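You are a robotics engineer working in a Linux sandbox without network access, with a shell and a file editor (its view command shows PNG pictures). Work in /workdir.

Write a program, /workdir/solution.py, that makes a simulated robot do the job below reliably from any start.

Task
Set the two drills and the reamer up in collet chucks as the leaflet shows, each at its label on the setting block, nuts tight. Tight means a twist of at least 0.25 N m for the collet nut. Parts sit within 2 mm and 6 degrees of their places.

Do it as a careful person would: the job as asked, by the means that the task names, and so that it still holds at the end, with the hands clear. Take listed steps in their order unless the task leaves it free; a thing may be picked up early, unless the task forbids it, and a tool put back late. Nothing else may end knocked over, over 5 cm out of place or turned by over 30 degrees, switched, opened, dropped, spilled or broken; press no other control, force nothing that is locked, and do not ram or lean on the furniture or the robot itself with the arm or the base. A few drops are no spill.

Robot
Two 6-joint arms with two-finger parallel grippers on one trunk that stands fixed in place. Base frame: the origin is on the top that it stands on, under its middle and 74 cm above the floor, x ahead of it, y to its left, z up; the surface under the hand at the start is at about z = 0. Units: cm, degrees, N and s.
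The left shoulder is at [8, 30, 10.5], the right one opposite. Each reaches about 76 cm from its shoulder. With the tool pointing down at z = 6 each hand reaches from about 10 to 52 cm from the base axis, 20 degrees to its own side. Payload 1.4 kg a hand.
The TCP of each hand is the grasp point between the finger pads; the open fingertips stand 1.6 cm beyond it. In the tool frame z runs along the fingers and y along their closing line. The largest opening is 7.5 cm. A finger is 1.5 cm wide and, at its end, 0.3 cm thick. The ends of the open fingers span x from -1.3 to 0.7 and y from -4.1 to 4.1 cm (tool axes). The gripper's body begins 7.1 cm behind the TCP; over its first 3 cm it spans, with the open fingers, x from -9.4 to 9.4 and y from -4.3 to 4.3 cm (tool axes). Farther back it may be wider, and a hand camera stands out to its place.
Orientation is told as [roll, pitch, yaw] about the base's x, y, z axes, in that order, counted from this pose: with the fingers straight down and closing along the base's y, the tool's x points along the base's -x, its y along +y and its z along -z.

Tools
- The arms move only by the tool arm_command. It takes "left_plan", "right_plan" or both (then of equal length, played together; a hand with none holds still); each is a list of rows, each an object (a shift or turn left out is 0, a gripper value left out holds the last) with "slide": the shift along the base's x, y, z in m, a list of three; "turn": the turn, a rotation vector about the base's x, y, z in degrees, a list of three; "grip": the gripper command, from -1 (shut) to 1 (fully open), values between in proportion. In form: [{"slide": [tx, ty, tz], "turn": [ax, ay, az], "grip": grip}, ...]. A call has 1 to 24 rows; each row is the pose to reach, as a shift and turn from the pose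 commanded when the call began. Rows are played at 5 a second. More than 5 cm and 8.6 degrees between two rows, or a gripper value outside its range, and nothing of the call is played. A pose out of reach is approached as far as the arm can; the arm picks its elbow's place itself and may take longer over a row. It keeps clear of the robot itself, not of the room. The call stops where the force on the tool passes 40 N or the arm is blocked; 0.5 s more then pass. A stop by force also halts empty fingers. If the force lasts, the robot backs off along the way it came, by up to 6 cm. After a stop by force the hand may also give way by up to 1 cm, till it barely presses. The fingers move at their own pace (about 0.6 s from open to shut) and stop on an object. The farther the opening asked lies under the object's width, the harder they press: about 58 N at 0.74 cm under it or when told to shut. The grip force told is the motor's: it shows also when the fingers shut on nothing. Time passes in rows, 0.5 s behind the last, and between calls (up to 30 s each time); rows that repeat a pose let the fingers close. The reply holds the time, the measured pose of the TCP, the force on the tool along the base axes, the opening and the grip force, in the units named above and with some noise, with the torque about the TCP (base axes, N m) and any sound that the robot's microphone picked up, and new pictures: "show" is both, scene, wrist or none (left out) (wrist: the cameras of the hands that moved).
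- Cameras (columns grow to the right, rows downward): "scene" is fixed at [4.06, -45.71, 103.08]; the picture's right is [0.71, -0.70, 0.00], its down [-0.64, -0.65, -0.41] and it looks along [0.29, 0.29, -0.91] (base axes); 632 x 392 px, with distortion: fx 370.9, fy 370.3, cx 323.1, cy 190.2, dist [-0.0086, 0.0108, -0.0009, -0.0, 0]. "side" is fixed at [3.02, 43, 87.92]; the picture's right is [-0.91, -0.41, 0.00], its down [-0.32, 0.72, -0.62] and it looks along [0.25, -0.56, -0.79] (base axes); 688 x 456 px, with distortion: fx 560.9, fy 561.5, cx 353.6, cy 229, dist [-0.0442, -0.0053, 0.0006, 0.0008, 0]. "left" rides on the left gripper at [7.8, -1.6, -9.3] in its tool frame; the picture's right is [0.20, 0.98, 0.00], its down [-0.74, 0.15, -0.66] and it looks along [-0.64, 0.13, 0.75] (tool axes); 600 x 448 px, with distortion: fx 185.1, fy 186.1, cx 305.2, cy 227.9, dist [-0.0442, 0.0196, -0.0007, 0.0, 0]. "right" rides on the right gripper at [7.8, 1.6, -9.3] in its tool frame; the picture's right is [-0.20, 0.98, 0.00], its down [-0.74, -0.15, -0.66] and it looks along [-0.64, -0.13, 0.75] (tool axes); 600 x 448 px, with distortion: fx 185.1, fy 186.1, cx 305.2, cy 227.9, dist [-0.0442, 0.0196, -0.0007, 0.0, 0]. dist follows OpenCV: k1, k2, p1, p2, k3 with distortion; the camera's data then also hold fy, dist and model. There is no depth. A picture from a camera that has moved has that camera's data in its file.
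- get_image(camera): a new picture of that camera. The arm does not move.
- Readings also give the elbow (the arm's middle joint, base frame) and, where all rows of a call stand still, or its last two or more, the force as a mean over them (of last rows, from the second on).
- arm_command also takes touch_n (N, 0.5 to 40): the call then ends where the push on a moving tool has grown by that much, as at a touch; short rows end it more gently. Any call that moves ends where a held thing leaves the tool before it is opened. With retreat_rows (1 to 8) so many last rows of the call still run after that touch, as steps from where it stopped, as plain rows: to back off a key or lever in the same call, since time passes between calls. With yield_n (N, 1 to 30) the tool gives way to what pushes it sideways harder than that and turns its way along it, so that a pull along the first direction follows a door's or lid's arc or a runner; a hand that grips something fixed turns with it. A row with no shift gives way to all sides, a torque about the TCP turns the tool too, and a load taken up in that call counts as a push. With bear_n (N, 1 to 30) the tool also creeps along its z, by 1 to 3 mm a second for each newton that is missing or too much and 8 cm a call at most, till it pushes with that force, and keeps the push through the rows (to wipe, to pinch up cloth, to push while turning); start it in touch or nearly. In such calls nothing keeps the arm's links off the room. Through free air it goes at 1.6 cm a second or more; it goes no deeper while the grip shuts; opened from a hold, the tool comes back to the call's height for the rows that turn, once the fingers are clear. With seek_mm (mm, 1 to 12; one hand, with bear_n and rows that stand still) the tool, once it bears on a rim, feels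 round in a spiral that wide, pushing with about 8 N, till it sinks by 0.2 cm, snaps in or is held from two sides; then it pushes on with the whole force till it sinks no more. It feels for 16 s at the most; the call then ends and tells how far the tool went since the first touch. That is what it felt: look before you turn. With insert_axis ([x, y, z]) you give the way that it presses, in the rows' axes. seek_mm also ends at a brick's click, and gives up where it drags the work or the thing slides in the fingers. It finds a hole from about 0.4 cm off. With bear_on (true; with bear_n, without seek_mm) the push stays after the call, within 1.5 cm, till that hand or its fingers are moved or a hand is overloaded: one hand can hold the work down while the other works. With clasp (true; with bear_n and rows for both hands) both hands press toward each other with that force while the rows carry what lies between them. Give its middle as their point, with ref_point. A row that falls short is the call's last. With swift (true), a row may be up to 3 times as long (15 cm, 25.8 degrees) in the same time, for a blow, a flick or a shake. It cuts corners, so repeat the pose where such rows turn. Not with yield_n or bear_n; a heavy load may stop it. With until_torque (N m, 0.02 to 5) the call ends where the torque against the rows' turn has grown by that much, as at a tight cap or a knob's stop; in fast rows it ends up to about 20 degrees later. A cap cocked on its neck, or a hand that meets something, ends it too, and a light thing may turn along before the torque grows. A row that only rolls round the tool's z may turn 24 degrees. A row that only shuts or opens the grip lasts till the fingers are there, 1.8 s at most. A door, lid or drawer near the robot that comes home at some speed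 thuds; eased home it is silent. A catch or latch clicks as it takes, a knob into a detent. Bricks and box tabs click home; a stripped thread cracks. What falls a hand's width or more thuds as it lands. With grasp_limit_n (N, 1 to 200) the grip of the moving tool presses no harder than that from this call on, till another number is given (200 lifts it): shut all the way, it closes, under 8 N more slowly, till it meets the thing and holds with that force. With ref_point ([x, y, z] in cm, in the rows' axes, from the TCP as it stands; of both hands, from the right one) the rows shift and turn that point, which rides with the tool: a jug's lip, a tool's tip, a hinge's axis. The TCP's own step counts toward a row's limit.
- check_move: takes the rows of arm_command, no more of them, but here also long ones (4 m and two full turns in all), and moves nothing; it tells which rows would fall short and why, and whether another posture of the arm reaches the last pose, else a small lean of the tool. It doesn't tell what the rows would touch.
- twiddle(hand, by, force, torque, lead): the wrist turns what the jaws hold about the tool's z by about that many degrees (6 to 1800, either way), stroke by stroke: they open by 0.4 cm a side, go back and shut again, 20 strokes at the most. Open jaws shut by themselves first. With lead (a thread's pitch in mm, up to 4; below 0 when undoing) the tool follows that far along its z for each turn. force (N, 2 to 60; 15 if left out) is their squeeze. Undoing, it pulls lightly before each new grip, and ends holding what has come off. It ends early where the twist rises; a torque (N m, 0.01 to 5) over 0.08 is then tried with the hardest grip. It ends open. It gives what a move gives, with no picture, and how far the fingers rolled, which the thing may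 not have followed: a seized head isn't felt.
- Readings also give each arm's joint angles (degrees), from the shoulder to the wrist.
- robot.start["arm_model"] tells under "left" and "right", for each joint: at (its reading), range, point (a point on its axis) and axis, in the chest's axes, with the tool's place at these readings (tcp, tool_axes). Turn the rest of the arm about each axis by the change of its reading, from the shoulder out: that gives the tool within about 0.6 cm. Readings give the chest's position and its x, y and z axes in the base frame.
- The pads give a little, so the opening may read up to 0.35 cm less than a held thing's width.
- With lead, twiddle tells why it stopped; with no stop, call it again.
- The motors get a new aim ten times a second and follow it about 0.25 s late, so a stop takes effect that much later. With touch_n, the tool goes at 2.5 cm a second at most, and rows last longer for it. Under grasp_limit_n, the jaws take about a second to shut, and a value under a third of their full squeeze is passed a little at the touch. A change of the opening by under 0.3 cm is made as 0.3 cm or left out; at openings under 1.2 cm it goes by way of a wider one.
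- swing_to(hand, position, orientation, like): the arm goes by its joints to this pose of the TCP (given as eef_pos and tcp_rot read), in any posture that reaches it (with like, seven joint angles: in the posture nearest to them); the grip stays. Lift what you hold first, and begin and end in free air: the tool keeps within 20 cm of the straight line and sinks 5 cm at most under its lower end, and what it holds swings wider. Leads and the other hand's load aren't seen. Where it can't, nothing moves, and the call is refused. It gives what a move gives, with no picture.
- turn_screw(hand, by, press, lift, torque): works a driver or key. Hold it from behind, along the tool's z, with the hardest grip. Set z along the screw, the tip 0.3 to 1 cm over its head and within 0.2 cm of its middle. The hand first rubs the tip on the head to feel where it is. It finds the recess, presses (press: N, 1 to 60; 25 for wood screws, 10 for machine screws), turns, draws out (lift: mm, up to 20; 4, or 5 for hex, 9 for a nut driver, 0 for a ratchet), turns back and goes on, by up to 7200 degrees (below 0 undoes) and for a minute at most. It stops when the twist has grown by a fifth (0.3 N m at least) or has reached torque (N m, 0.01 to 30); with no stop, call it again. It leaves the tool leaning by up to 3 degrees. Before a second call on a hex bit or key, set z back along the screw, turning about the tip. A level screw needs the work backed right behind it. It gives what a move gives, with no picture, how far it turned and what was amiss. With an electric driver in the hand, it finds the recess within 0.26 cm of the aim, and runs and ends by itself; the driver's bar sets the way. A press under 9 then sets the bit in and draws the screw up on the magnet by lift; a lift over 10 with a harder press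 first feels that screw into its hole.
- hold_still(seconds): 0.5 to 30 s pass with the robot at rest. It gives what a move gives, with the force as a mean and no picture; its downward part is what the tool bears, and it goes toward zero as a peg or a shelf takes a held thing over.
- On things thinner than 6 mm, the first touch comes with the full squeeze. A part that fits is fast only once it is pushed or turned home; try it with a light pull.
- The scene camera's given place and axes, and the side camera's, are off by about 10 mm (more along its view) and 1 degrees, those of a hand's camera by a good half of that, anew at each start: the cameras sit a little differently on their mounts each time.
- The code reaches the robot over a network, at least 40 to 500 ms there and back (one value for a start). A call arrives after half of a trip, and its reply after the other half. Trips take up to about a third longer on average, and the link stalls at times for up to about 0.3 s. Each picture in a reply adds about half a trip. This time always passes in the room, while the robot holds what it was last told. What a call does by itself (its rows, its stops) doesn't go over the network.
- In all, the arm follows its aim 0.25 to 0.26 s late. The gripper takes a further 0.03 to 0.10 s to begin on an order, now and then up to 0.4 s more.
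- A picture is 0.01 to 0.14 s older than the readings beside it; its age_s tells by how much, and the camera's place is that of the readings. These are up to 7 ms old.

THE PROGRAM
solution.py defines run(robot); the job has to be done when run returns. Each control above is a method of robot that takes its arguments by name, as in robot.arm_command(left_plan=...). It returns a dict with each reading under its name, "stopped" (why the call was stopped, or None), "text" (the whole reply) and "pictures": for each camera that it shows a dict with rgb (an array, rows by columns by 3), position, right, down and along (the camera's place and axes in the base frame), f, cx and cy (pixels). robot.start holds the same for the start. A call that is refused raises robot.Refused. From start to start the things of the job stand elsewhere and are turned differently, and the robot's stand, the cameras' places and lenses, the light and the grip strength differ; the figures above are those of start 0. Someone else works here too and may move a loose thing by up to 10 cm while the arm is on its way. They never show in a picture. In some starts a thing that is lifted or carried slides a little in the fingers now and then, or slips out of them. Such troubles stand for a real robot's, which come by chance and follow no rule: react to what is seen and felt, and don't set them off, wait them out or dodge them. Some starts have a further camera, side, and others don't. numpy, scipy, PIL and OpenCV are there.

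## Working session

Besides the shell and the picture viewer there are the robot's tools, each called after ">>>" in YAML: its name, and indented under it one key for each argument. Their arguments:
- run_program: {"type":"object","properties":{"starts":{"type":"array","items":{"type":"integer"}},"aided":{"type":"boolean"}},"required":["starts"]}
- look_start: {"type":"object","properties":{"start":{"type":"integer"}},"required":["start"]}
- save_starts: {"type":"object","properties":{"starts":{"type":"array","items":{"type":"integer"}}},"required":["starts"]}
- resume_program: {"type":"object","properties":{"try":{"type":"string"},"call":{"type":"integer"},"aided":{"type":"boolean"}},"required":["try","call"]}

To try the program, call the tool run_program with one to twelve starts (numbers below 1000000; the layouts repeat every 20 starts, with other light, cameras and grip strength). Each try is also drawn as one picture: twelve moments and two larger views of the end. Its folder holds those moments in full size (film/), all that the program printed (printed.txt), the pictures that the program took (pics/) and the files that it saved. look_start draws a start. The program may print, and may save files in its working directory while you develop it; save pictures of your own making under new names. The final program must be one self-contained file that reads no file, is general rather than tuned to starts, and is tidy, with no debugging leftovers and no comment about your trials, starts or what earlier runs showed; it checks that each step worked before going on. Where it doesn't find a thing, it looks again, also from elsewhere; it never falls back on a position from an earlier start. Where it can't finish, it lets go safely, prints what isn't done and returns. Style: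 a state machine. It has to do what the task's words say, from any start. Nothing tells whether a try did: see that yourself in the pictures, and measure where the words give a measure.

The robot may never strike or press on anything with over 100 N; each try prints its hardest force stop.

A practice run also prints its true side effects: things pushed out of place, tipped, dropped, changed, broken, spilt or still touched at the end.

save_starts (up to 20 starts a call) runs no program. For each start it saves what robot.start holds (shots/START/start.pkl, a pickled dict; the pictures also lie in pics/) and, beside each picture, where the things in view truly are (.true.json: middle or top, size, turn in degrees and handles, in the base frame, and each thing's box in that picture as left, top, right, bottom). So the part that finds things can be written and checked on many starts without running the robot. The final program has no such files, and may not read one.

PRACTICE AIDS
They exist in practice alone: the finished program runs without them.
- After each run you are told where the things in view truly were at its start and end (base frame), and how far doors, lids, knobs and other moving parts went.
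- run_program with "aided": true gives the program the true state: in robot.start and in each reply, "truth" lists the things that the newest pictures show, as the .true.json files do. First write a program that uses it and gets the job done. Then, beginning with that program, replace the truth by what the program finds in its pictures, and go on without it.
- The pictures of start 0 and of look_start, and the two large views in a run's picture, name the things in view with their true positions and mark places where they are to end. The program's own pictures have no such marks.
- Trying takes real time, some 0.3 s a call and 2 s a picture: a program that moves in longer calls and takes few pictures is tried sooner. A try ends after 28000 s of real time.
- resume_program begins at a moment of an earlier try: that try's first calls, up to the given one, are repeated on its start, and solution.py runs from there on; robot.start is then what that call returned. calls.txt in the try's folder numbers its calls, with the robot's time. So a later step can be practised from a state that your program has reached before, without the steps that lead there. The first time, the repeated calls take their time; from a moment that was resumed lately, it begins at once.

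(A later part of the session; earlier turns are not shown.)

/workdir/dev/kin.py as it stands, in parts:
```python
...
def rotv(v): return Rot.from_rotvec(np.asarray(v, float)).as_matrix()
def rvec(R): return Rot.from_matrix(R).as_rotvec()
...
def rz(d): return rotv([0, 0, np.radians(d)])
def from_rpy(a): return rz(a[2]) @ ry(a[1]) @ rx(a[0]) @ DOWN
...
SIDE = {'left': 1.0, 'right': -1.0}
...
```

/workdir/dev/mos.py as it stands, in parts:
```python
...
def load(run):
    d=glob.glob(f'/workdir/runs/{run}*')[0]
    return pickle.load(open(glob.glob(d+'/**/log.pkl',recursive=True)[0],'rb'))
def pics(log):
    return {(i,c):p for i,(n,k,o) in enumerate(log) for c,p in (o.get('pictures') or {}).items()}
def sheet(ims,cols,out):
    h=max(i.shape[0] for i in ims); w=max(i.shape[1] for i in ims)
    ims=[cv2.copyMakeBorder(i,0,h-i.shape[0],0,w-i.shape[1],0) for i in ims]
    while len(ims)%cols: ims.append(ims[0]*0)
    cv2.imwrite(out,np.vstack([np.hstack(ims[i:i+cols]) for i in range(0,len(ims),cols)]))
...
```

View /workdir/v/o.png

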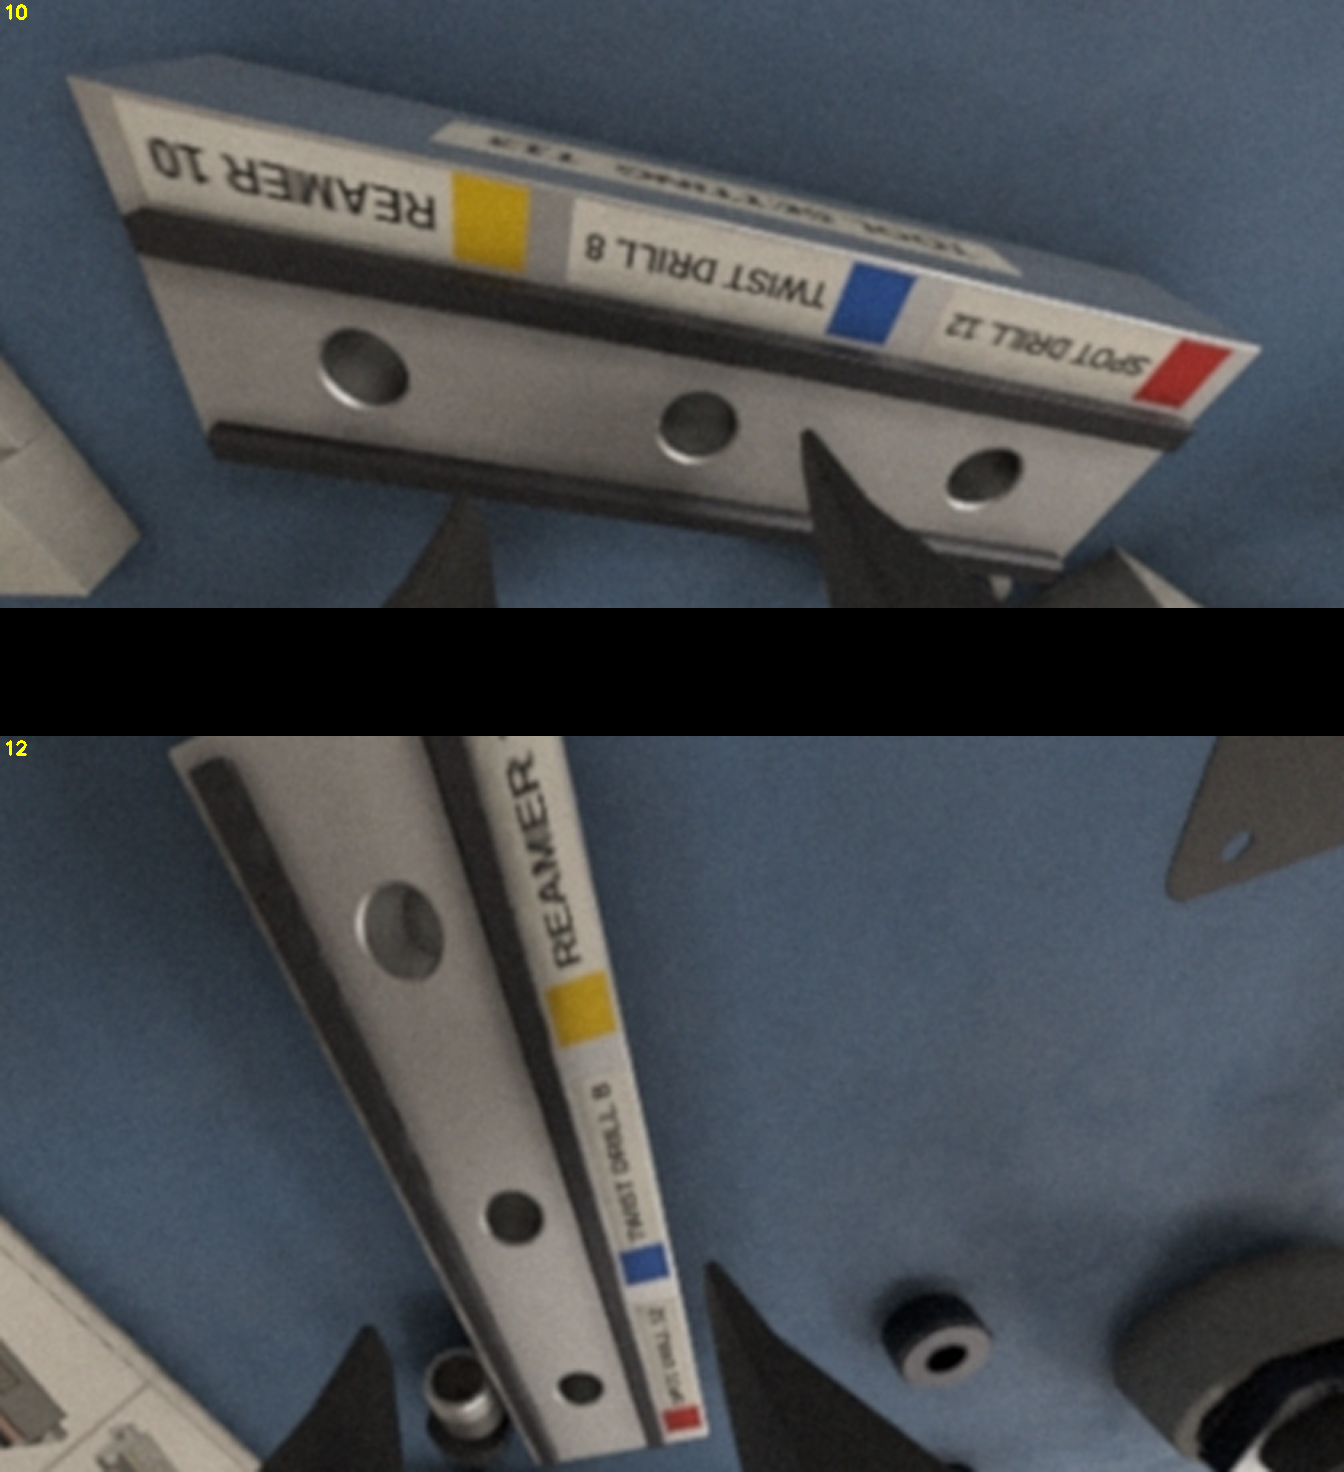

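```bash
cd /workdir/dev && cat > vis0.py <<'EOF'
import cv2, numpy as np
from kin import *
class View:
    def __init__(s, p):
        s.rgb = p['rgb']; s.img = p['rgb'].astype(np.float32); s.h, s.w = s.img.shape[:2]
        s.pos = np.array(p['position'], float); s.R = Rot.from_matrix(np.array([p['right'], p['down'], p['along']]).T).as_matrix()
        s.pos0, s.R0 = s.pos.copy(), s.R.copy()
        s.f = np.array([p['f'], p.get('fy', p['f'])]); s.c = np.array([p['cx'], p['cy']]); s.d = np.array(p.get('dist', [0] * 5), float)
    def lens(s, C):
        z = np.maximum(C[..., 2], 1e-3); x = C[..., 0] / z; y = C[..., 1] / z; r = x * x + y * y; k1, k2, p1, p2, k3 = s.d
        g = 1 + r * (k1 + r * (k2 + r * k3))
        return np.stack([x * g + 2 * p1 * x * y + p2 * (r + 2 * x * x), y * g + p1 * (r + 2 * y * y) + 2 * p2 * x * y], -1) * s.f + s.c
    def project(s, P): return s.lens((np.asarray(P, float) - s.pos) @ s.R)
    def rays(s, uv):
        K = np.array([[s.f[0], 0, s.c[0]], [0, s.f[1], s.c[1]], [0, 0, 1]])
        n = cv2.undistortPointsIter(np.asarray(uv, float).reshape(-1, 1, 2), K, s.d, None, None, (3, 40, 1e-7))[:, 0]
        return np.c_[n, np.ones(len(n))] @ s.R.T
    def on_plane(s, uv, z):
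        d = s.rays(uv); return s.pos + d * ((z - s.pos[2]) / d[:, 2])[:, None]
    def sample(s, uv, img=None):
        uv = uv.astype(np.float32); return cv2.remap(s.img if img is None else img, uv[..., 0], uv[..., 1], cv2.INTER_LINEAR, borderMode=cv2.BORDER_REPLICATE)
    def rect(s, o, ex, ey, xr, yr, k):
        X, Y = np.meshgrid(np.arange(xr[0], xr[1], 1 / k), np.arange(yr[1], yr[0], -1 / k))
        uv = s.project(np.array(o) + X[..., None] * np.array(ex) + Y[..., None] * np.array(ey)).astype(np.float32)
        return cv2.remap(s.rgb[:, :, ::-1].copy(), uv[..., 0], uv[..., 1], cv2.INTER_CUBIC)
EOF
cat > t1.py <<'EOF'
from vis0 import *; from mos import *
from scipy.optimize import least_squares
np.set_printoptions(precision=2,suppress=True,linewidth=200)
log=load('003'); P=pics(log)
# camera pose from truth boxes of fully visible round things
for (i,c),p in P.items():
    if c not in('left','right') or i==0: continue
    v=View(p)
    if i in (3,9,29): print(i,log[i][2]['truth'] if i==3 else '')
EOF
python3 t1.py; cat ../runs/003_start0/pics/003_right.json; ls ../runs/003_start0/pics | grep -c true
```

```text
3 [{'name': 'collet chuck', 'centre': [46.1, 18.6, 5.1], 'size': [5.0, 4.2, 9.0], 'yaw': -111.0, 'tilt': 0, 'foot_top_z': [0.6, 9.6]}, {'name': 'large collet', 'centre': [19.3, -49.2, 1.8], 'size': [2.6, 2.6, 3.5], 'yaw': 59.0, 'tilt': 0, 'foot_top_z': [0.0, 3.5]}, {'name': 'spot drill', 'centre': [43.9, -54.8, 5.7], 'size': [1.2, 1.2, 10.5], 'yaw': -80.0, 'tilt': 0, 'foot_top_z': [0.4, 10.9]}, {'name': 'collet chuck', 'centre': [52.5, 0.5, 2.4], 'size': [5.0, 4.2, 9.0], 'yaw': 78.0, 'tilt': 90, 'foot_top_z': [-0.5, 5.4]}, {'name': 'small collet', 'centre': [19.4, -56.2, 1.8], 'size': [2.6, 2.6, 3.5], 'yaw': 115.0, 'tilt': 0, 'foot_top_z': [0.0, 3.5]}, {'name':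 'twist drill', 'centre': [41.8, -42.6, 5.7], 'size': [0.8, 0.8, 10.5], 'yaw': -80.0, 'tilt': 0, 'foot_top_z': [0.4, 10.9]}, {'name': 'collet chuck', 'centre': [37.5, -6.8, 2.4], 'size': [5.0, 4.2, 9.0], 'yaw': 38.0, 'tilt': 70, 'foot_top_z': [-1.9, 6.7]}, {'name': 'medium collet', 'centre': [13.9, -41.8, 1.8], 'size': [2.6, 2.6, 3.5], 'yaw': -141.0, 'tilt': 0, 'foot_top_z': [0.0, 3.5]}, {'name': 'reamer', 'centre': [42.9, -48.7, 5.7], 'size': [1.0, 1.0, 10.5], 'yaw': -80.0, 'tilt': 0, 'foot_top_z': [0.4, 10.9]}, {'name': 'collet nut', 'centre': [12.4, 9.1, 1.3], 'size': [4.1, 4.1, 2.5], 'yaw': 178.0, 'tilt': 0, 'foot_top_z': [0.0, 2.5]}, {'name': 'collet nut', 'centre': [26.6, 11.8, 1.3], 'size': [4.1, 4.1, 2.5], 'yaw': -85.0, 'tilt': 0, 'foot_top_z': [0.0, 2.5]}, {'name': 'collet nut', 'centre': [14.7, -4.7, 1.3], 'size': [4.1, 4.1, 2.5], 'yaw': 28.0, 'tilt': 0, 'foot_top_z': [0.0, 2.5]}, {'name': 'chuck stand', 'centre': [43.3, 11.4, 2.3], 'size': [22.0, 7.0, 4.6], 'yaw': -111.0, 'tilt': 0, 'foot_top_z': [0.0, 4.6]}, {'name': 'drill stand', 'centre': [39.9, -49.2, 1.7], 'size': [19.0, 11.0, 3.4], 'yaw': -80.0, 'tilt': 0, 'foot_top_z': [0.0, 3.4]}, {'name': 'safety goggles', 'centre': [64.0, 35.0, 3.7], 'size': [16.4, 15.9, 7.6], 'yaw': -70.0, 'tilt': 1, 'foot_top_z': [-0.1, 7.6]}]
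9 
29 
{"position": [16.43, -37.42, 16.34], "right": [0.8181, 0.5751, -0.0023], "down": [0.4357, -0.6171, 0.6553], "along": [0.3754, -0.5372, -0.7553], "f": 185.1, "cx": 305.2, "cy": 227.9, "fy": 186.1, "dist": [-0.0442, 0.0196, -0.0007, 0.0, 0], "model": "radial", "age_s": 0.024}0
```

```bash
cd /workdir/dev && cat > t1.py <<'EOF'
from vis0 import *; from mos import *
log=load('003'); P=pics(log)
ims=[]
for key in [(9,'right'),(10,'right'),(12,'right'),(13,'right'),(0,'side')]:
    v=View(P[key]); im=v.rect([0,0,5.0],[0,-1,0],[1,0,0],(4,40),(23,38),20)
    for x in range(0,im.shape[1],100): cv2.line(im,(x,0),(x,8),(0,255,255))
    for y in range(0,im.shape[0],100): cv2.line(im,(0,y),(8,y),(0,255,255))
    ims.append(im)
v=View(P[(6,'right')]); ims.append(v.rect([39.9,-49.2,3.4],rz(-80)[:,0],rz(-80)[:,1],(-18,18),(-7.5,7.5),20))
sheet(ims,2,'../v/o.png')
EOF
python3 t1.py
```

```text
(no output)
```

View /workdir/v/o.png

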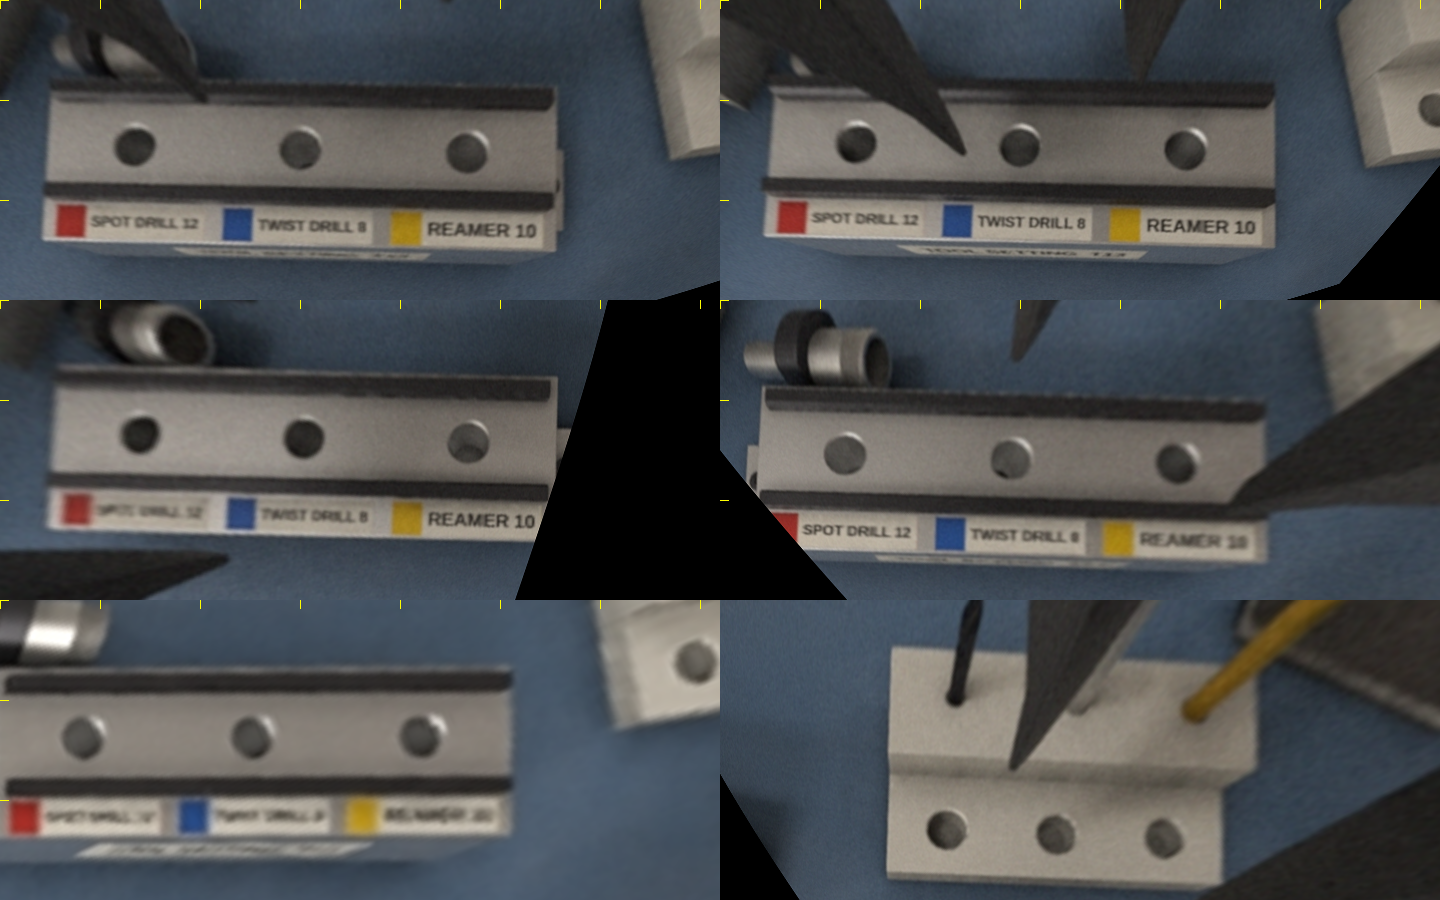

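```bash
cd /workdir/dev && cat > t1.py <<'EOF'
from vis0 import *; from mos import *
log=load('003'); P=pics(log)
ims=[]
for key in [(23,'right'),(20,'right'),(22,'right'),(29,'left')]:
    im=P[key]['rgb'][180:448,140:470,::-1]
    im=(np.clip(im/130.,0,1)**0.8*255).astype(np.uint8)
    im=cv2.resize(im,None,fx=2.5,fy=2.5,interpolation=cv2.INTER_CUBIC)
    for x in range(160,470,20):
        cv2.putText(im,str(x),(int((x-140+.5)*2.5)-12,12),0,0.35,(0,0,255))
        for y in range(200,448,20): cv2.circle(im,(int((x-140+.5)*2.5),int((y-180+.5)*2.5)),1,(0,0,255),-1)
    for y in range(200,448,20): cv2.putText(im,str(y),(0,int((y-180+.5)*2.5)+4),0,0.35,(0,0,255))
    ims.append(im)
sheet(ims,2,'../v/o.png')
EOF
python3 t1.py
```

```text
(no output)
```

View /workdir/v/o.png

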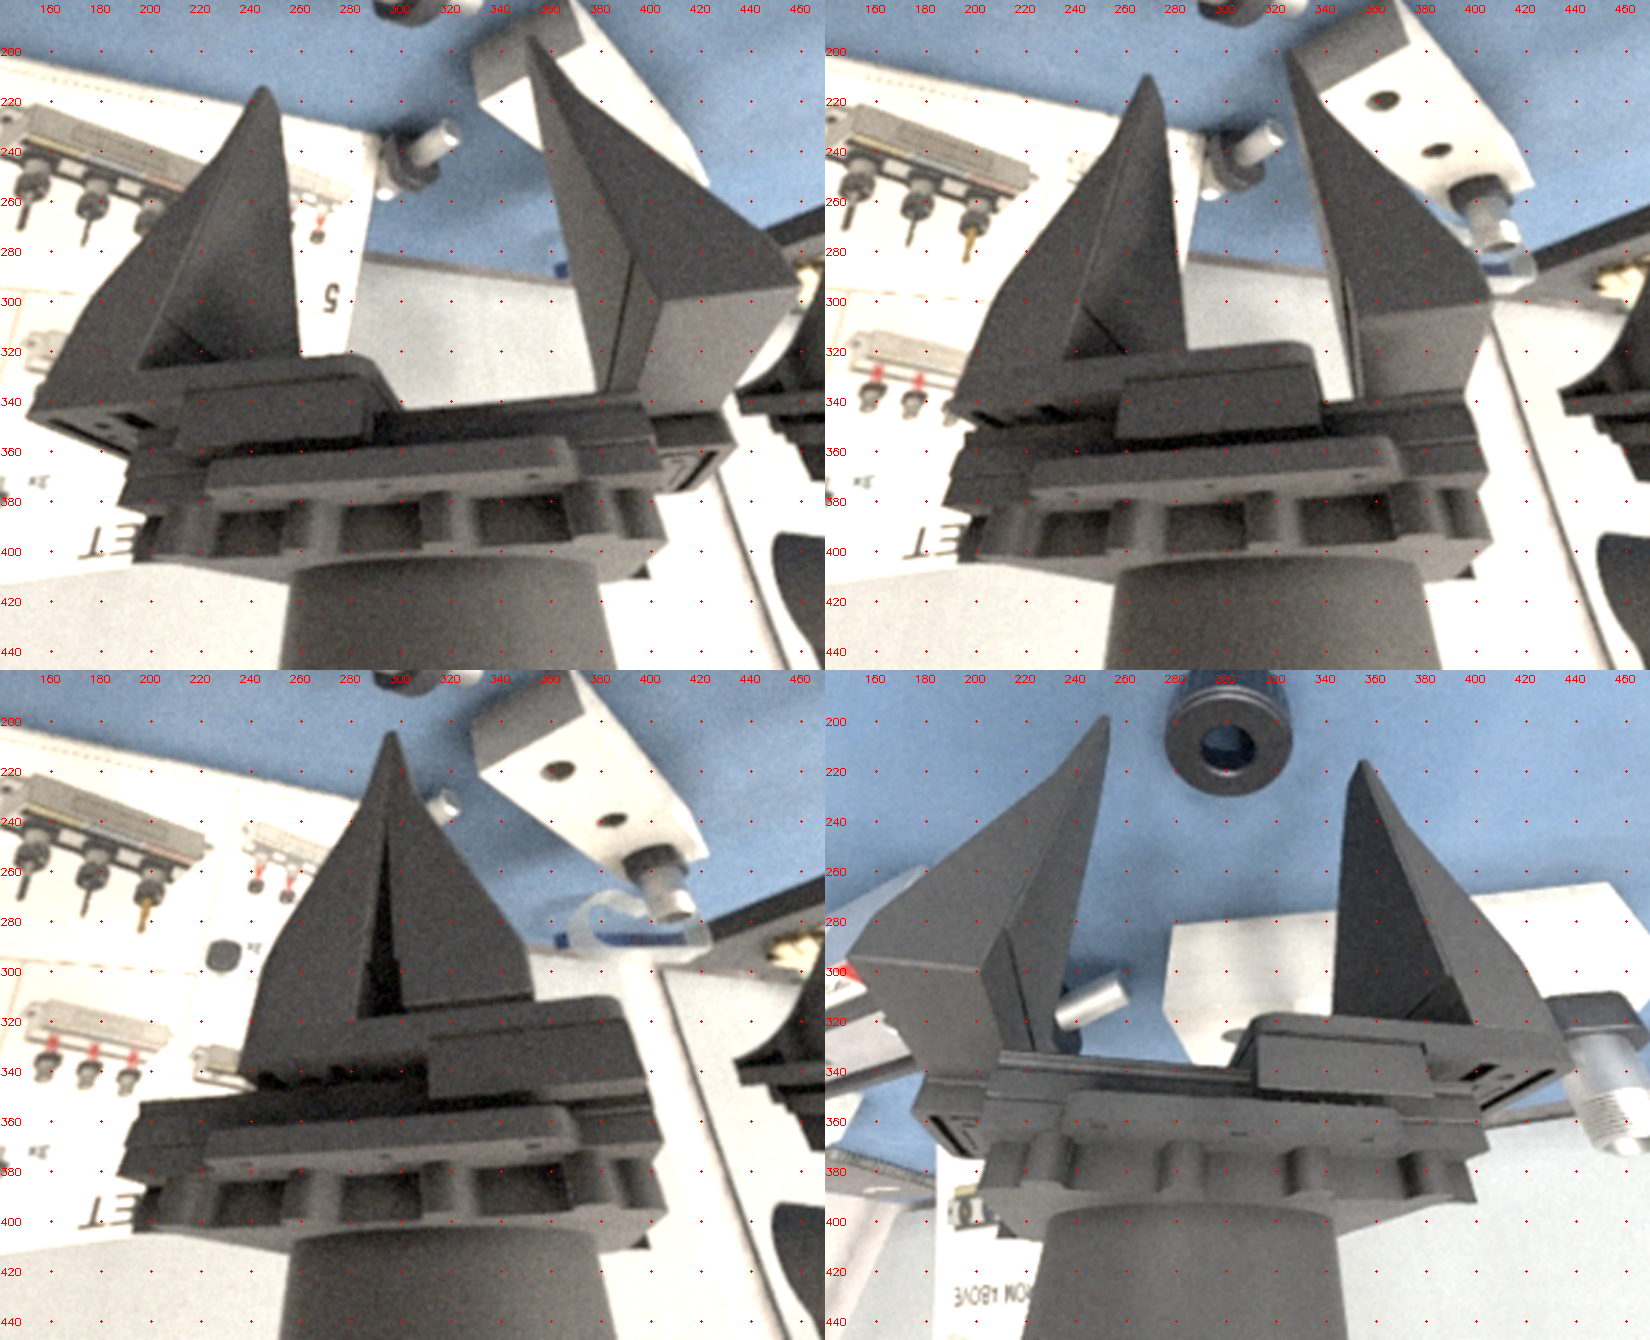

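```bash
cd /workdir/dev && cat > t1.py <<'EOF'
from vis0 import *; from mos import *
from scipy.optimize import least_squares
np.set_printoptions(precision=2,suppress=True,linewidth=200)
log=load('003'); P=pics(log)
v=View(P[(23,'right')]); o=log[23][2]; Rt=from_rpy(o['right_tcp_rot']); v.pos=Rt.T@(v.pos-o['right_eef_pos']); v.R=Rt.T@v.R
print(v.pos)
def tri(name,s,obs):
    f=lambda X: np.concatenate([v.project(X+np.array([0,s*w/2,0]))-np.array(uv) for w,uv in obs])
    r=least_squares(f,[0,0,0.]); print(name,r.x,r.fun)
tri('A tip',-1,[(7.49,(244.5,214.5)),(3.8,(268.5,209.5)),(0,(294.5,204.5))])
tri('B tip',1,[(7.49,(352.5,194.5)),(3.8,(324.5,199)),(0,(297.5,204))])
tri('A base',-1,[(7.49,(151,345)),(3.8,(189,343)),(0,(232,340))])
tri('A kink2',-1,[(7.49,(177,298)),(3.8,(209,295)),(0,(247,292))])
tri('A inner near',-1,[(7.49,(195,328)),(3.8,(235,323)),(0,(283,319))])
tri('B outer',1,[(7.49,(459,294)),(3.8,(407,299)),(0,(353,306))])
tri('B inner',1,[(7.49,(405,300)),(3.8,(354,306)),(0,(300,314))])
tri('A slider',-1,[(7.49,(286,323)),(3.8,(332,317)),(0,(385,311))])
tri('B rear',1,[(7.49,(434,357)),(3.8,(395,360))])
for nm,uv,y in [('A far',(259,322),-3.75),('A far mid',(255,270),-3.75),('A tip in',(250,223),-3.75),('B far',(378,337),3.75),('B far mid',(365,270),3.75),('A near mid',(222,268),-3.75),('A near',(238,228),-3.75)]:
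    d=v.rays([uv])[0]; print(nm,v.pos+d*(y-v.pos[1])/d[1])
EOF
python3 t1.py
```

```text
[ 7.75  1.56 -9.34]
A tip [ 0.81 -0.64  1.38] [-0.12 -0.57  0.05  0.09  0.07  0.45]
B tip [ 0.88 -0.42  1.34] [-0.15 -0.17  0.28  0.16 -0.12  0.01]
A base [ 0.49 -2.91 -6.82] [-0.17  0.45  0.37 -0.33 -0.18 -0.11]
A kink2 [ 0.69 -2.69 -4.85] [-0.38  0.66  0.84  0.15 -0.46 -0.76]
A inner near [ 0.97 -0.72 -6.41] [-0.63 -1.24  1.    0.5  -0.38  0.67]
B outer [ 0.76  1.97 -6.03] [ 0.59 -0.16 -1.2   0.75  0.61 -0.61]
B inner [ 1.1  -0.   -6.24] [ 0.93  1.1  -1.6   0.83  0.7  -2.05]
A slider [ 0.64  3.03 -6.34] [-0.53 -1.51  0.76  0.27 -0.22  1.15]
B rear [-3.92  1.85 -6.81] [ 0.01  0.25 -0.02 -0.26]
A far [-3.42 -3.75 -4.53]
A far mid [-1.44 -3.75 -1.98]
A tip in [ 0.69 -3.75  0.35]
B far [-7.66  3.75 -4.56]
B far mid [-5.14  3.75 -0.46]
A near mid [ 1.58 -3.75 -4.04]
A near [ 1.6  -3.75 -1.19]
```

```bash
cd /workdir/dev && cat > ba.py <<'EOF'
from vis0 import *; from mos import *
from scipy.spatial import ConvexHull
np.set_printoptions(precision=2,suppress=True,linewidth=220)
ANY=(0,0,0); DARK=(.58,.58,.58); LIGHT=(-.58,-.58,-.58)
def seg(a,b,n,w=ANY,m=0.06):
    a,b=np.array(a,float),np.array(b,float); t=np.linspace(m,1-m,n)[:,None]
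    return np.c_[a+(b-a)*t,np.tile((b-a)/np.linalg.norm(b-a),(n,1)),np.tile(w,(n,1))]
def circ(c,r,n,w=ANY,a0=0,a1=360):
    a=np.radians(a0+(a1-a0)*(np.arange(n)+.5)/n); z=0*a
    return np.c_[np.array(c)+r*np.c_[np.cos(a),np.sin(a),z],-np.sin(a),np.cos(a),z,np.tile(w,(n,1))]
def rect(x0,x1,y0,y1,z,nx,ny,w=ANY,m=0.1):
    c=[(x0,y0,z),(x1,y0,z),(x1,y1,z),(x0,y1,z)]
    return np.vstack([seg(c[i],c[(i+1)%4],ny if i%2 else nx,w,m) for i in range(4) if (ny if i%2 else nx)])
def sil(eye,r0,z0,r1,z1,n,w=ANY):
    d=max(np.hypot(eye[0],eye[1]),1e-6); ph=np.arctan2(eye[1],eye[0]); k=(r1-r0)/(z1-z0)
    c=(r0+k*(eye[2]-z0))/d; a=np.arccos(np.clip(c,-1,1)); out=[]
    for s in (1,-1):
        u=np.array([np.cos(ph+s*a),np.sin(ph+s*a),0]); p0,p1=u*r0+[0,0,z0],u*r1+[0,0,z1]
        out.append(seg(p0,p1,n,w,.12) if s>0 else seg(p1,p0,n,w,.12))
    out=np.vstack(out)
    if abs(c)>.97: out[:,:3]=out[:,:3]*[0,0,1]-[0,0,.0]; out[:,6]=9
    return out
def hull(V):
    e=ConvexHull(np.array(V,float)).equations; return np.unique(e.round(5),axis=0)
def box(x0,x1,y0,y1,z0,z1): return hull([(x,y,z) for x in(x0,x1) for y in(y0,y1) for z in(z0,z1)])
def cone(r0,z0,r1,z1,n=16):
    a=np.arange(n)*2*np.pi/n; return hull(np.r_[np.c_[r0*np.cos(a),r0*np.sin(a),z0+0*a],np.c_[r1*np.cos(a),r1*np.sin(a),z1+0*a]])
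def hidden(eye,P,S,grow=-0.02):
    a=S[:,:3]@eye+S[:,3]-grow; b=P@S[:,:3].T+S[:,3]-grow
    with np.errstate(all='ignore'): t=a/(a-b)
    lo=np.where((a>0)&(b<=0),t,0).max(1); hi=np.where((a<=0)&(b>0),t,1).min(1)
    return ~((a>0)&(b>0)).any(1)&(lo<hi)
def block(g,eye):
    H=g['bH']; L=g['bL']; E=[rect(-L,L,g['bF'],g['bB'],H,24,8),rect(-L,L,g['bF'],g['bB'],0,16,6)]
    S=[box(-L,L,g['bF'],g['bB'],0,H),box(-L-3,L+3,-2,2,0,1)]
    for x in(-L,L):
        for y in (g['bF'],g['bB']): E.append(seg((x,y,0),(x,y,H),4))
    for k in(-1,0,1):
        x=k*g['pitch']; E.append(circ((x,0,H),g['bhole'],20)); 
        E.append(rect(x+g['sqx']-g['sqw'],x+g['sqx']+g['sqw'],g['sqy']-g['sqh'],g['sqy']+g['sqh'],H,4,4,[(-.5,.6,.6),(.8,.5,-.3),(-.3,0,.95)][k+1],.2))
    RL=g['rL']; h=H+g['rH']
    for s in(1,-1):
        y0,y1=sorted((s*g['rIn'],s*g['rOut'])); S.append(box(-RL,RL,y0,y1,H,h))
        E+= [seg((-RL,y0,H if eye[1]<y0 else h),(RL,y0,H if eye[1]<y0 else h),24,DARK),seg((RL,y1,H if eye[1]>y1 else h),(-RL,y1,H if eye[1]>y1 else h),24,DARK)]
    return np.vstack(E),S
def cstand(g,eye):
    E=[rect(-11,11,-3.5,3.5,4.6,20,8),rect(-11,11,-3.5,3.5,0,20,8)]+[circ((k*g['cpitch'],0,4.6),g['chole'],16,DARK) for k in(-1,0,1)]
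    E+=[seg((x,y,0),(x,y,4.6),4) for x in(-11,11) for y in(-3.5,3.5)]
    return np.vstack(E),[box(-11,11,-3.5,3.5,0,4.6)]
def dstand(g,eye):
    h=g['dlow']; m=g['dmid']
    E=[rect(-9.5,9.5,m,5.5,3.4,16,6),rect(-9.5,9.5,-5.5,m,h,16,6),rect(-9.5,9.5,-5.5,5.5,0,12,8)]+[circ((k*g['dpitch'],g['dhy'],h),g['dhole'],16,DARK) for k in(-1,0,1)]
    return np.vstack(E),[box(-9.5,9.5,m,5.5,0,3.4),box(-9.5,9.5,-5.5,5.5,0,h)]
def nut(g,eye):
    R=g['nR']; E=[circ((0,0,0),R,24,DARK),circ((0,0,g['nH']),R,24),circ((0,0,2.5),g['nhole'],12),sil(eye,R,0,R,g['nH'],4,DARK)]
    return np.vstack(E),[cone(R,0,R,g['nH'])]
def collet(k):
  def f(g,eye):
    E=[circ((0,0,3.5),g['kout'],20),circ((0,0,3.5),g['kin%d'%k],12),circ((0,0,g['kz']),g['kR'],20),circ((0,0,0),g['kbot'],12),sil(eye,g['kbot'],0,g['kR2'],g['kz'],5)]
    return np.vstack(E),[cone(g['kbot'],0,g['kR2'],g['kz']),cone(g['kR'],g['kz'],g['kout'],3.5)]
  return f
def chuck(g,eye):
    z0,z1=g['cf0'],g['cf1']; R=g['cfR']; F=g['cfF']; a=np.degrees(np.arcsin(F/R)); xf=np.sqrt(R*R-F*F)
    E=[circ((0,0,0),g['csh'],10),sil(eye,g['csh'],0,g['csh'],z0,6),sil(eye,g['cb'],z1,g['cb'],g['ct0'],4),sil(eye,g['ct'],g['ct0'],g['ct'],9,4),circ((0,0,9),g['ct'],24),circ((0,0,9),g['cbore'],20,DARK),circ((0,0,z1),g['cb'],12,LIGHT)]
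    for z in(z0,z1): E+=[circ((0,0,z),R,10,ANY,-a,a),circ((0,0,z),R,10,ANY,180-a,180+a),seg((xf,F,z),(-xf,F,z),4),seg((-xf,-F,z),(xf,-F,z),4)]
    an=np.radians(np.r_[np.linspace(-a,a,7),180+np.linspace(-a,a,7)])
    return np.vstack(E),[cone(g['csh'],0,g['csh'],z0),hull([(R*np.cos(t),R*np.sin(t),z) for t in an for z in(z0,z1)]),cone(g['cb'],z1,g['cb'],g['ct0']),cone(g['ct'],g['ct0'],g['ct'],9)]
def tool(r):
    return lambda g,eye:(np.vstack([sil(eye,r,0,r,5,8),sil(eye,r,5,r,10,8)]),[cone(r,0,r,10.5,8)])
def gripper_solids(w):
    S=[box(-9.5,.9,-4.4,4.4,-10.3,-6.2),box(-7.4,-1.4,-3,3,-20,-10)]
    for s in(1,-1):
        y=s*w/2
        S.append(hull([(.8,y,1.5),(.2,y,1.5),(.8,y+s*.3,1.5),(.2,y+s*.3,1.5),(.8,y,-7),(.8,y+s*2.4,-7),(.8,y+s*2.4,-5),(-6.5,y,-7),(-6.5,y+s*2.4,-7),(-4.5,y,-3.5)]))
    return S
G0=dict(bH=5.0,bL=12.75,bF=-4.9,bB=3.3,pitch=8.3,bhole=1.05,sqx=-3.1,sqy=-3.85,sqw=.75,sqh=.75,rL=12.5,rH=.6,rIn=2.2,rOut=3.0,cpitch=7.75,chole=1.0,dlow=2.,dmid=0.,dpitch=6.2,dhy=-3.,dhole=1.05,
 nR=2.05,nH=2.3,nhole=.85,kout=1.15,kin0=.7,kin1=.5,kin2=.6,kz=3.1,kR=1.3,kR2=1.25,kbot=.9,cf0=4.,cf1=5.2,cfR=2.5,cfF=2.1,csh=.85,cb=1.5,ct=1.5,ct0=7.5,cbore=1.25)
MODELS={'collet chuck':(chuck,4.5),'large collet':(collet(0),1.75),'small collet':(collet(1),1.75),'medium collet':(collet(2),1.75),'collet nut':(nut,1.25),'chuck stand':(cstand,2.3),'drill stand':(dstand,1.7),'spot drill':(tool(.6),5.25),'twist drill':(tool(.4),5.25),'reamer':(tool(.5),5.25)}
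class Body:
    def __init__(s,name,f,p,R,sig): s.name=name; s.f=f; s.p=np.array(p,float); s.R=R; s.p0=s.p.copy(); s.R0=R.copy(); s.sig=np.array(sig,float)
    def world(s,g,eye,p=None,R=None):
        p=s.p if p is None else p; R=s.R if R is None else R
        E,S=s.f(g,(eye-p)@R); return E[:,:3]@R.T+p,E[:,3:6]@R.T,E[:,6:],S
def from_truth(tr):
    B=[]
    for t in tr:
        if t['name'] in MODELS and t['tilt']<2:
            f,h=MODELS[t['name']]; p=np.array(t['centre'])-[0,0,h]
            if abs(p[2])<.11: p[2]=0
            B.append(Body(t['name'],f,p,rz(t['yaw']),[.03,.03,1e-4 if p[2]==0 else .03,1e-5,1e-5,.005]))
    return B
def visible(v,B,g):
    out=[]; W=[b.world(g,v.pos) for b in B]
    for b,(P,T,w,_) in zip(B,W):
        C=(P-v.pos)@v.R; uv=v.lens(C); ok=(C[:,2]>2)&(uv>5).all(1)&(uv<[v.w-6,v.h-6]).all(1)&(np.hypot(C[:,0],C[:,1])<2.2*C[:,2])&(w[:,0]<5)&(np.linalg.norm(C,axis=1)<v.far)
        if ok.any():
            for b2,(_,_,_,S) in zip(B,W):
                for s in S: ok&=~hidden((v.pos-b2.p)@b2.R,(P-b2.p)@b2.R,s,-.02 if b2 is b else .03)
            if v.hand:
                for s in gripper_solids(v.width): ok&=~hidden(v.cam_p+v.cam_d,((P-v.pos)@v.R)@v.cam_R.T+v.cam_p+v.cam_d,s,.25)
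        out.append(ok)
    return out,W
def match(v,P,T,w,sig):
    uv=v.project(P); t=v.project(P+T*.02)-uv; t/=np.linalg.norm(t,axis=1)[:,None]+1e-12; n=np.c_[-t[:,1],t[:,0]]
    k=int(max(2.5*sig,2.5)*2); s=np.arange(-k-2,k+3)*.5
    pr=sum(v.sample(uv[:,None]+s[None,:,None]*n[:,None]+a*t[:,None]) for a in(-1,0,1))/3
    gr=(pr[:,2:]-pr[:,:-2]); s=s[1:-1]
    m=np.where((w!=0).any(1)[:,None],np.maximum((gr*w[:,None]).sum(2),0),np.linalg.norm(gr,axis=2))
    a,b,c=m[:,:-2],m[:,1:-1],m[:,2:]; s=s[1:-1]
    sc=np.where((b>=a)&(b>c),b/(b+12),0)*np.exp(-.5*(s/sig)**2); j=sc.argmax(1); i=np.arange(len(j))
    a,b,c=a[i,j],b[i,j],c[i,j]; d=s[j]+.25*(a-c)/np.minimum(a-2*b+c,-1e-6)
    return uv+n*np.clip(d,-50,50)[:,None],n,np.where((sc[i,j]>0)&(b>4),(b/(b+12))**2,0)
def make_view(log,i,c):
    o=log[i][2]; v=View(o['pictures'][c]); v.key=(i,c); v.hand=c if c in SIDE else None; v.far=200
    if v.hand:
        v.tp=np.array(o[c+'_eef_pos']); v.tR=from_rpy(o[c+'_tcp_rot']); v.width=o[c+'_width']; v.q=np.delete(o[c+'_joint angles'],2); v.far=40
        v.cam_p=(v.pos-v.tp)@v.tR; v.cam_R=v.tR.T@v.R; v.cam_d=np.zeros(3)
    return v
def adjust(V,B,g,free,sigs,move_bodies=True,vs=(1.,.05)):
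    nb=len(B); nv=len(V); N=6*nv+6*nb+len(free)
    for sig in sigs:
        A=np.zeros((N,N)); y=np.zeros(N); tot=0; cnt=0
        for iv,v in enumerate(V):
            ok,W=visible(v,B,g); v.marks=[]
            for ib,(b,k,(P,T,w,_)) in enumerate(zip(B,ok,W)):
                if k.sum()<3: continue
                P=P[k]; tg,n,wt=match(v,P,T[k],w[k],sig); uv=v.project(P); r=((tg-uv)*n).sum(1)
                v.marks.append((uv,tg,wt)); wt=wt/(1+(r/(.5*sig))**2)**2/.3**2/4
                D=np.stack([((v.project(P+e*1e-3)-uv)*n).sum(1)/1e-3 for e in np.eye(3)],1)
                J=[-D,-np.cross(P-v.pos,D),D,np.cross(P-b.p,D)]; idx=list(range(6*iv,6*iv+6))+list(range(6*nv+6*ib,6*nv+6*ib+6))
                for j,name in enumerate(free):
                    if not hasattr(b,'uses'): b.uses=[a for a in g if np.abs(b.f({**g,a:g[a]+.01},np.array([30,20,10.]))[0]-b.f(g,np.array([30,20,10.]))[0]).max()>0]
                    if name in b.uses: J.append((((b.world({**g,name:g[name]+1e-3},v.pos)[0][k]-P)*D).sum(1)/1e-3)[:,None]); idx.append(6*nv+6*nb+j)
                J=np.hstack(J); A[np.ix_(idx,idx)]+=J.T@(J*wt[:,None]); y[idx]+=J.T@(wt*r); tot+=(wt*r*r).sum(); cnt+=wt.sum()
            s=np.repeat(vs,3); e=np.r_[v.pos0-v.pos,rvec(v.R0@v.R.T)]; i=np.arange(6*iv,6*iv+6); A[i,i]+=1/s**2; y[i]+=e/s**2
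        for ib,b in enumerate(B):
            s=b.sig if move_bodies else np.full(6,1e-6); e=np.r_[b.p0-b.p,rvec(b.R0@b.R.T)]*move_bodies; i=np.arange(6*nv+6*ib,6*nv+6*ib+6); A[i,i]+=1/s**2; y[i]+=e/s**2
        i=np.arange(6*nv+6*nb,N); A[i,i]+=1/.2**2
        x=np.linalg.solve(A,y)
        for iv,v in enumerate(V): v.pos=v.pos+x[6*iv:6*iv+3]; v.R=rotv(x[6*iv+3:6*iv+6])@v.R
        for ib,b in enumerate(B): o=6*nv+6*ib; b.p=b.p+x[o:o+3]; b.R=rotv(x[o+3:o+6])@b.R
        for j,name in enumerate(free): g[name]+=x[6*nv+6*nb+j]
    return np.sqrt(tot/max(cnt,1e-9)),cnt,np.sqrt(np.diag(np.linalg.inv(A)))
def draw(v,k=2,roi=None):
    x0,y0,x1,y1=roi or (0,0,v.w,v.h)
    im=cv2.resize(v.rgb[y0:y1,x0:x1,::-1],None,fx=k,fy=k,interpolation=cv2.INTER_CUBIC); im=(255*(im/255.)**.75).astype(np.uint8)
    for uv,tg,wt in v.marks:
        for a,b,c in zip(uv,tg,wt):
            cv2.circle(im,tuple(np.round(((a-[x0,y0]+.5)*k-.5)*8).astype(int)),8,(0,255,0) if c>.1 and np.linalg.norm(a-b)<.7 else (0,0,255),-1,cv2.LINE_AA,3)
    cv2.putText(im,str(v.key),(3,18),0,0.6,(0,255,255),2); return im
EOF
cat > t2.py <<'EOF'
from ba import *
log=load('003'); tr={}
for n,k,o in log:
    for t in o.get('truth',[]): tr[(t['name'],tuple(t['centre']))]=t
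B=from_truth(tr.values()); B.append(Body('block',block,(30.5,-19,0),rz(-90),[2,2,1e-4,1e-5,1e-5,.1]))
g=dict(G0)
V=[make_view(log,i,c) for (i,c) in pics(log) if i not in(19,20,21,22) and not (i==31 and c in('scene','side','right'))]
for v in V:
    if v.hand=='right': v.cam_d=np.array([0,.5,0]); v.pos=v.pos+v.tR@v.cam_d
    best=None; p0,R0=v.pos.copy(),v.R.copy()
    for sg in ([10,10,7,7,5,5,3,3,2,1.5,1],[5,5,4,3,3,2,1.5,1]):
        v.pos,v.R=p0.copy(),R0.copy(); r=adjust([v],B,g,[],sg,False,(.7,.03) if v.hand else (1.5,.02))
        if best is None or r[1]>best[0]: best=(r[1],v.pos,v.R,v.marks)
    _,v.pos,v.R,v.marks=best
    print(v.key,round(best[0]),v.pos-v.pos0,np.degrees(rvec(v.R@v.R0.T)))
pickle.dump([(v.key,v.pos,v.R) for v in V],open('t2.pkl','wb'))
sheet([draw(v,1) for v in V if v.key in [(0,'side'),(0,'scene'),(6,'right'),(9,'right'),(17,'right'),(26,'left')]],2,'../v/o.png')
EOF
time python3 t2.py
```

```text
(0, 'scene') 546 [ 2.19 -0.36 -1.77] [0.21 1.61 0.28]
(0, 'right') 139 [-0.38  0.64  0.8 ] [-1.73 -0.51  0.37]
(0, 'left') 121 [-0.34  0.24  0.8 ] [-1.13  1.54 -0.7 ]
(0, 'side') 397 [-1.75 -0.26 -1.31] [-0.57 -1.25 -0.37]
(2, 'right') 99 [0.49 0.84 0.54] [-2.42  0.18 -0.27]
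(3, 'right') 59 [ 1.1  -0.24  1.7 ] [ 3.51  1.87 -2.2 ]
(4, 'right') 72 [0.14 0.8  0.07] [-2.53 -1.04 -0.27]
(5, 'right') 80 [0.2  0.97 0.2 ] [-2.68 -0.81 -0.73]
(6, 'right') 87 [0.2  0.65 0.07] [-2.45 -0.73 -0.16]
(7, 'right') 113 [-1.33  0.96 -0.13] [-2.29 -3.52  1.12]
(8, 'right') 175 [-0.9  -0.3  -0.35] [-0.22 -2.99  0.97]
(9, 'right') 164 [-1.08 -0.42 -0.41] [ 0.75 -3.25  1.32]
(10, 'right') 151 [-0.68 -0.3  -0.16] [ 0.45 -1.9   1.37]
(11, 'right') 125 [-0.74 -0.19 -0.11] [ 0.87 -1.55  1.17]
(12, 'right') 213 [-0.76 -0.04  0.17] [ 0.09 -1.05  1.38]
(13, 'right') 201 [-0.92 -0.61 -0.  ] [ 0.43 -3.36  1.64]
(14, 'right') 39 [0.13 0.22 0.26] [ 0.64 -0.93  1.17]
(15, 'right') 76 [0.11 0.42 0.23] [ 0.28 -1.28  1.34]
(16, 'right') 32 [-0.26  0.97  1.04] [-0.33 -2.24 -0.86]
(17, 'right') 151 [-0.81 -0.46  0.01] [ 0.9  -1.68  1.44]
(18, 'right') 51 [-1.53 -0.37 -0.05] [ 1.75 -4.53  0.65]
(23, 'right') 145 [-0.82 -0.42  0.  ] [ 0.84 -1.66  1.42]
(24, 'right') 116 [0.49 0.88 0.35] [-2.6  -0.04 -0.59]
(25, 'left') 176 [-0.41  0.36  0.51] [ 0.11  1.91 -0.91]
(26, 'left') 171 [-0.56  0.42  0.46] [ 0.05  1.52 -0.99]
(27, 'left') 171 [-0.45  0.4   0.51] [ 0.05  1.83 -0.87]
(28, 'left') 172 [0.19 0.72 0.43] [ 0.33  1.6  -1.09]
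(29, 'left') 86 [0.17 0.72 0.23] [-0.19  0.93 -0.69]
(30, 'left') 176 [0.26 0.72 0.5 ] [ 0.45  1.66 -0.88]
(31, 'left') 10 [ 0.16 -0.15 -0.11] [-2.35  0.79  0.48]
real	0m13.:00s
user	0m13.698s
sys	0m0.283s
```

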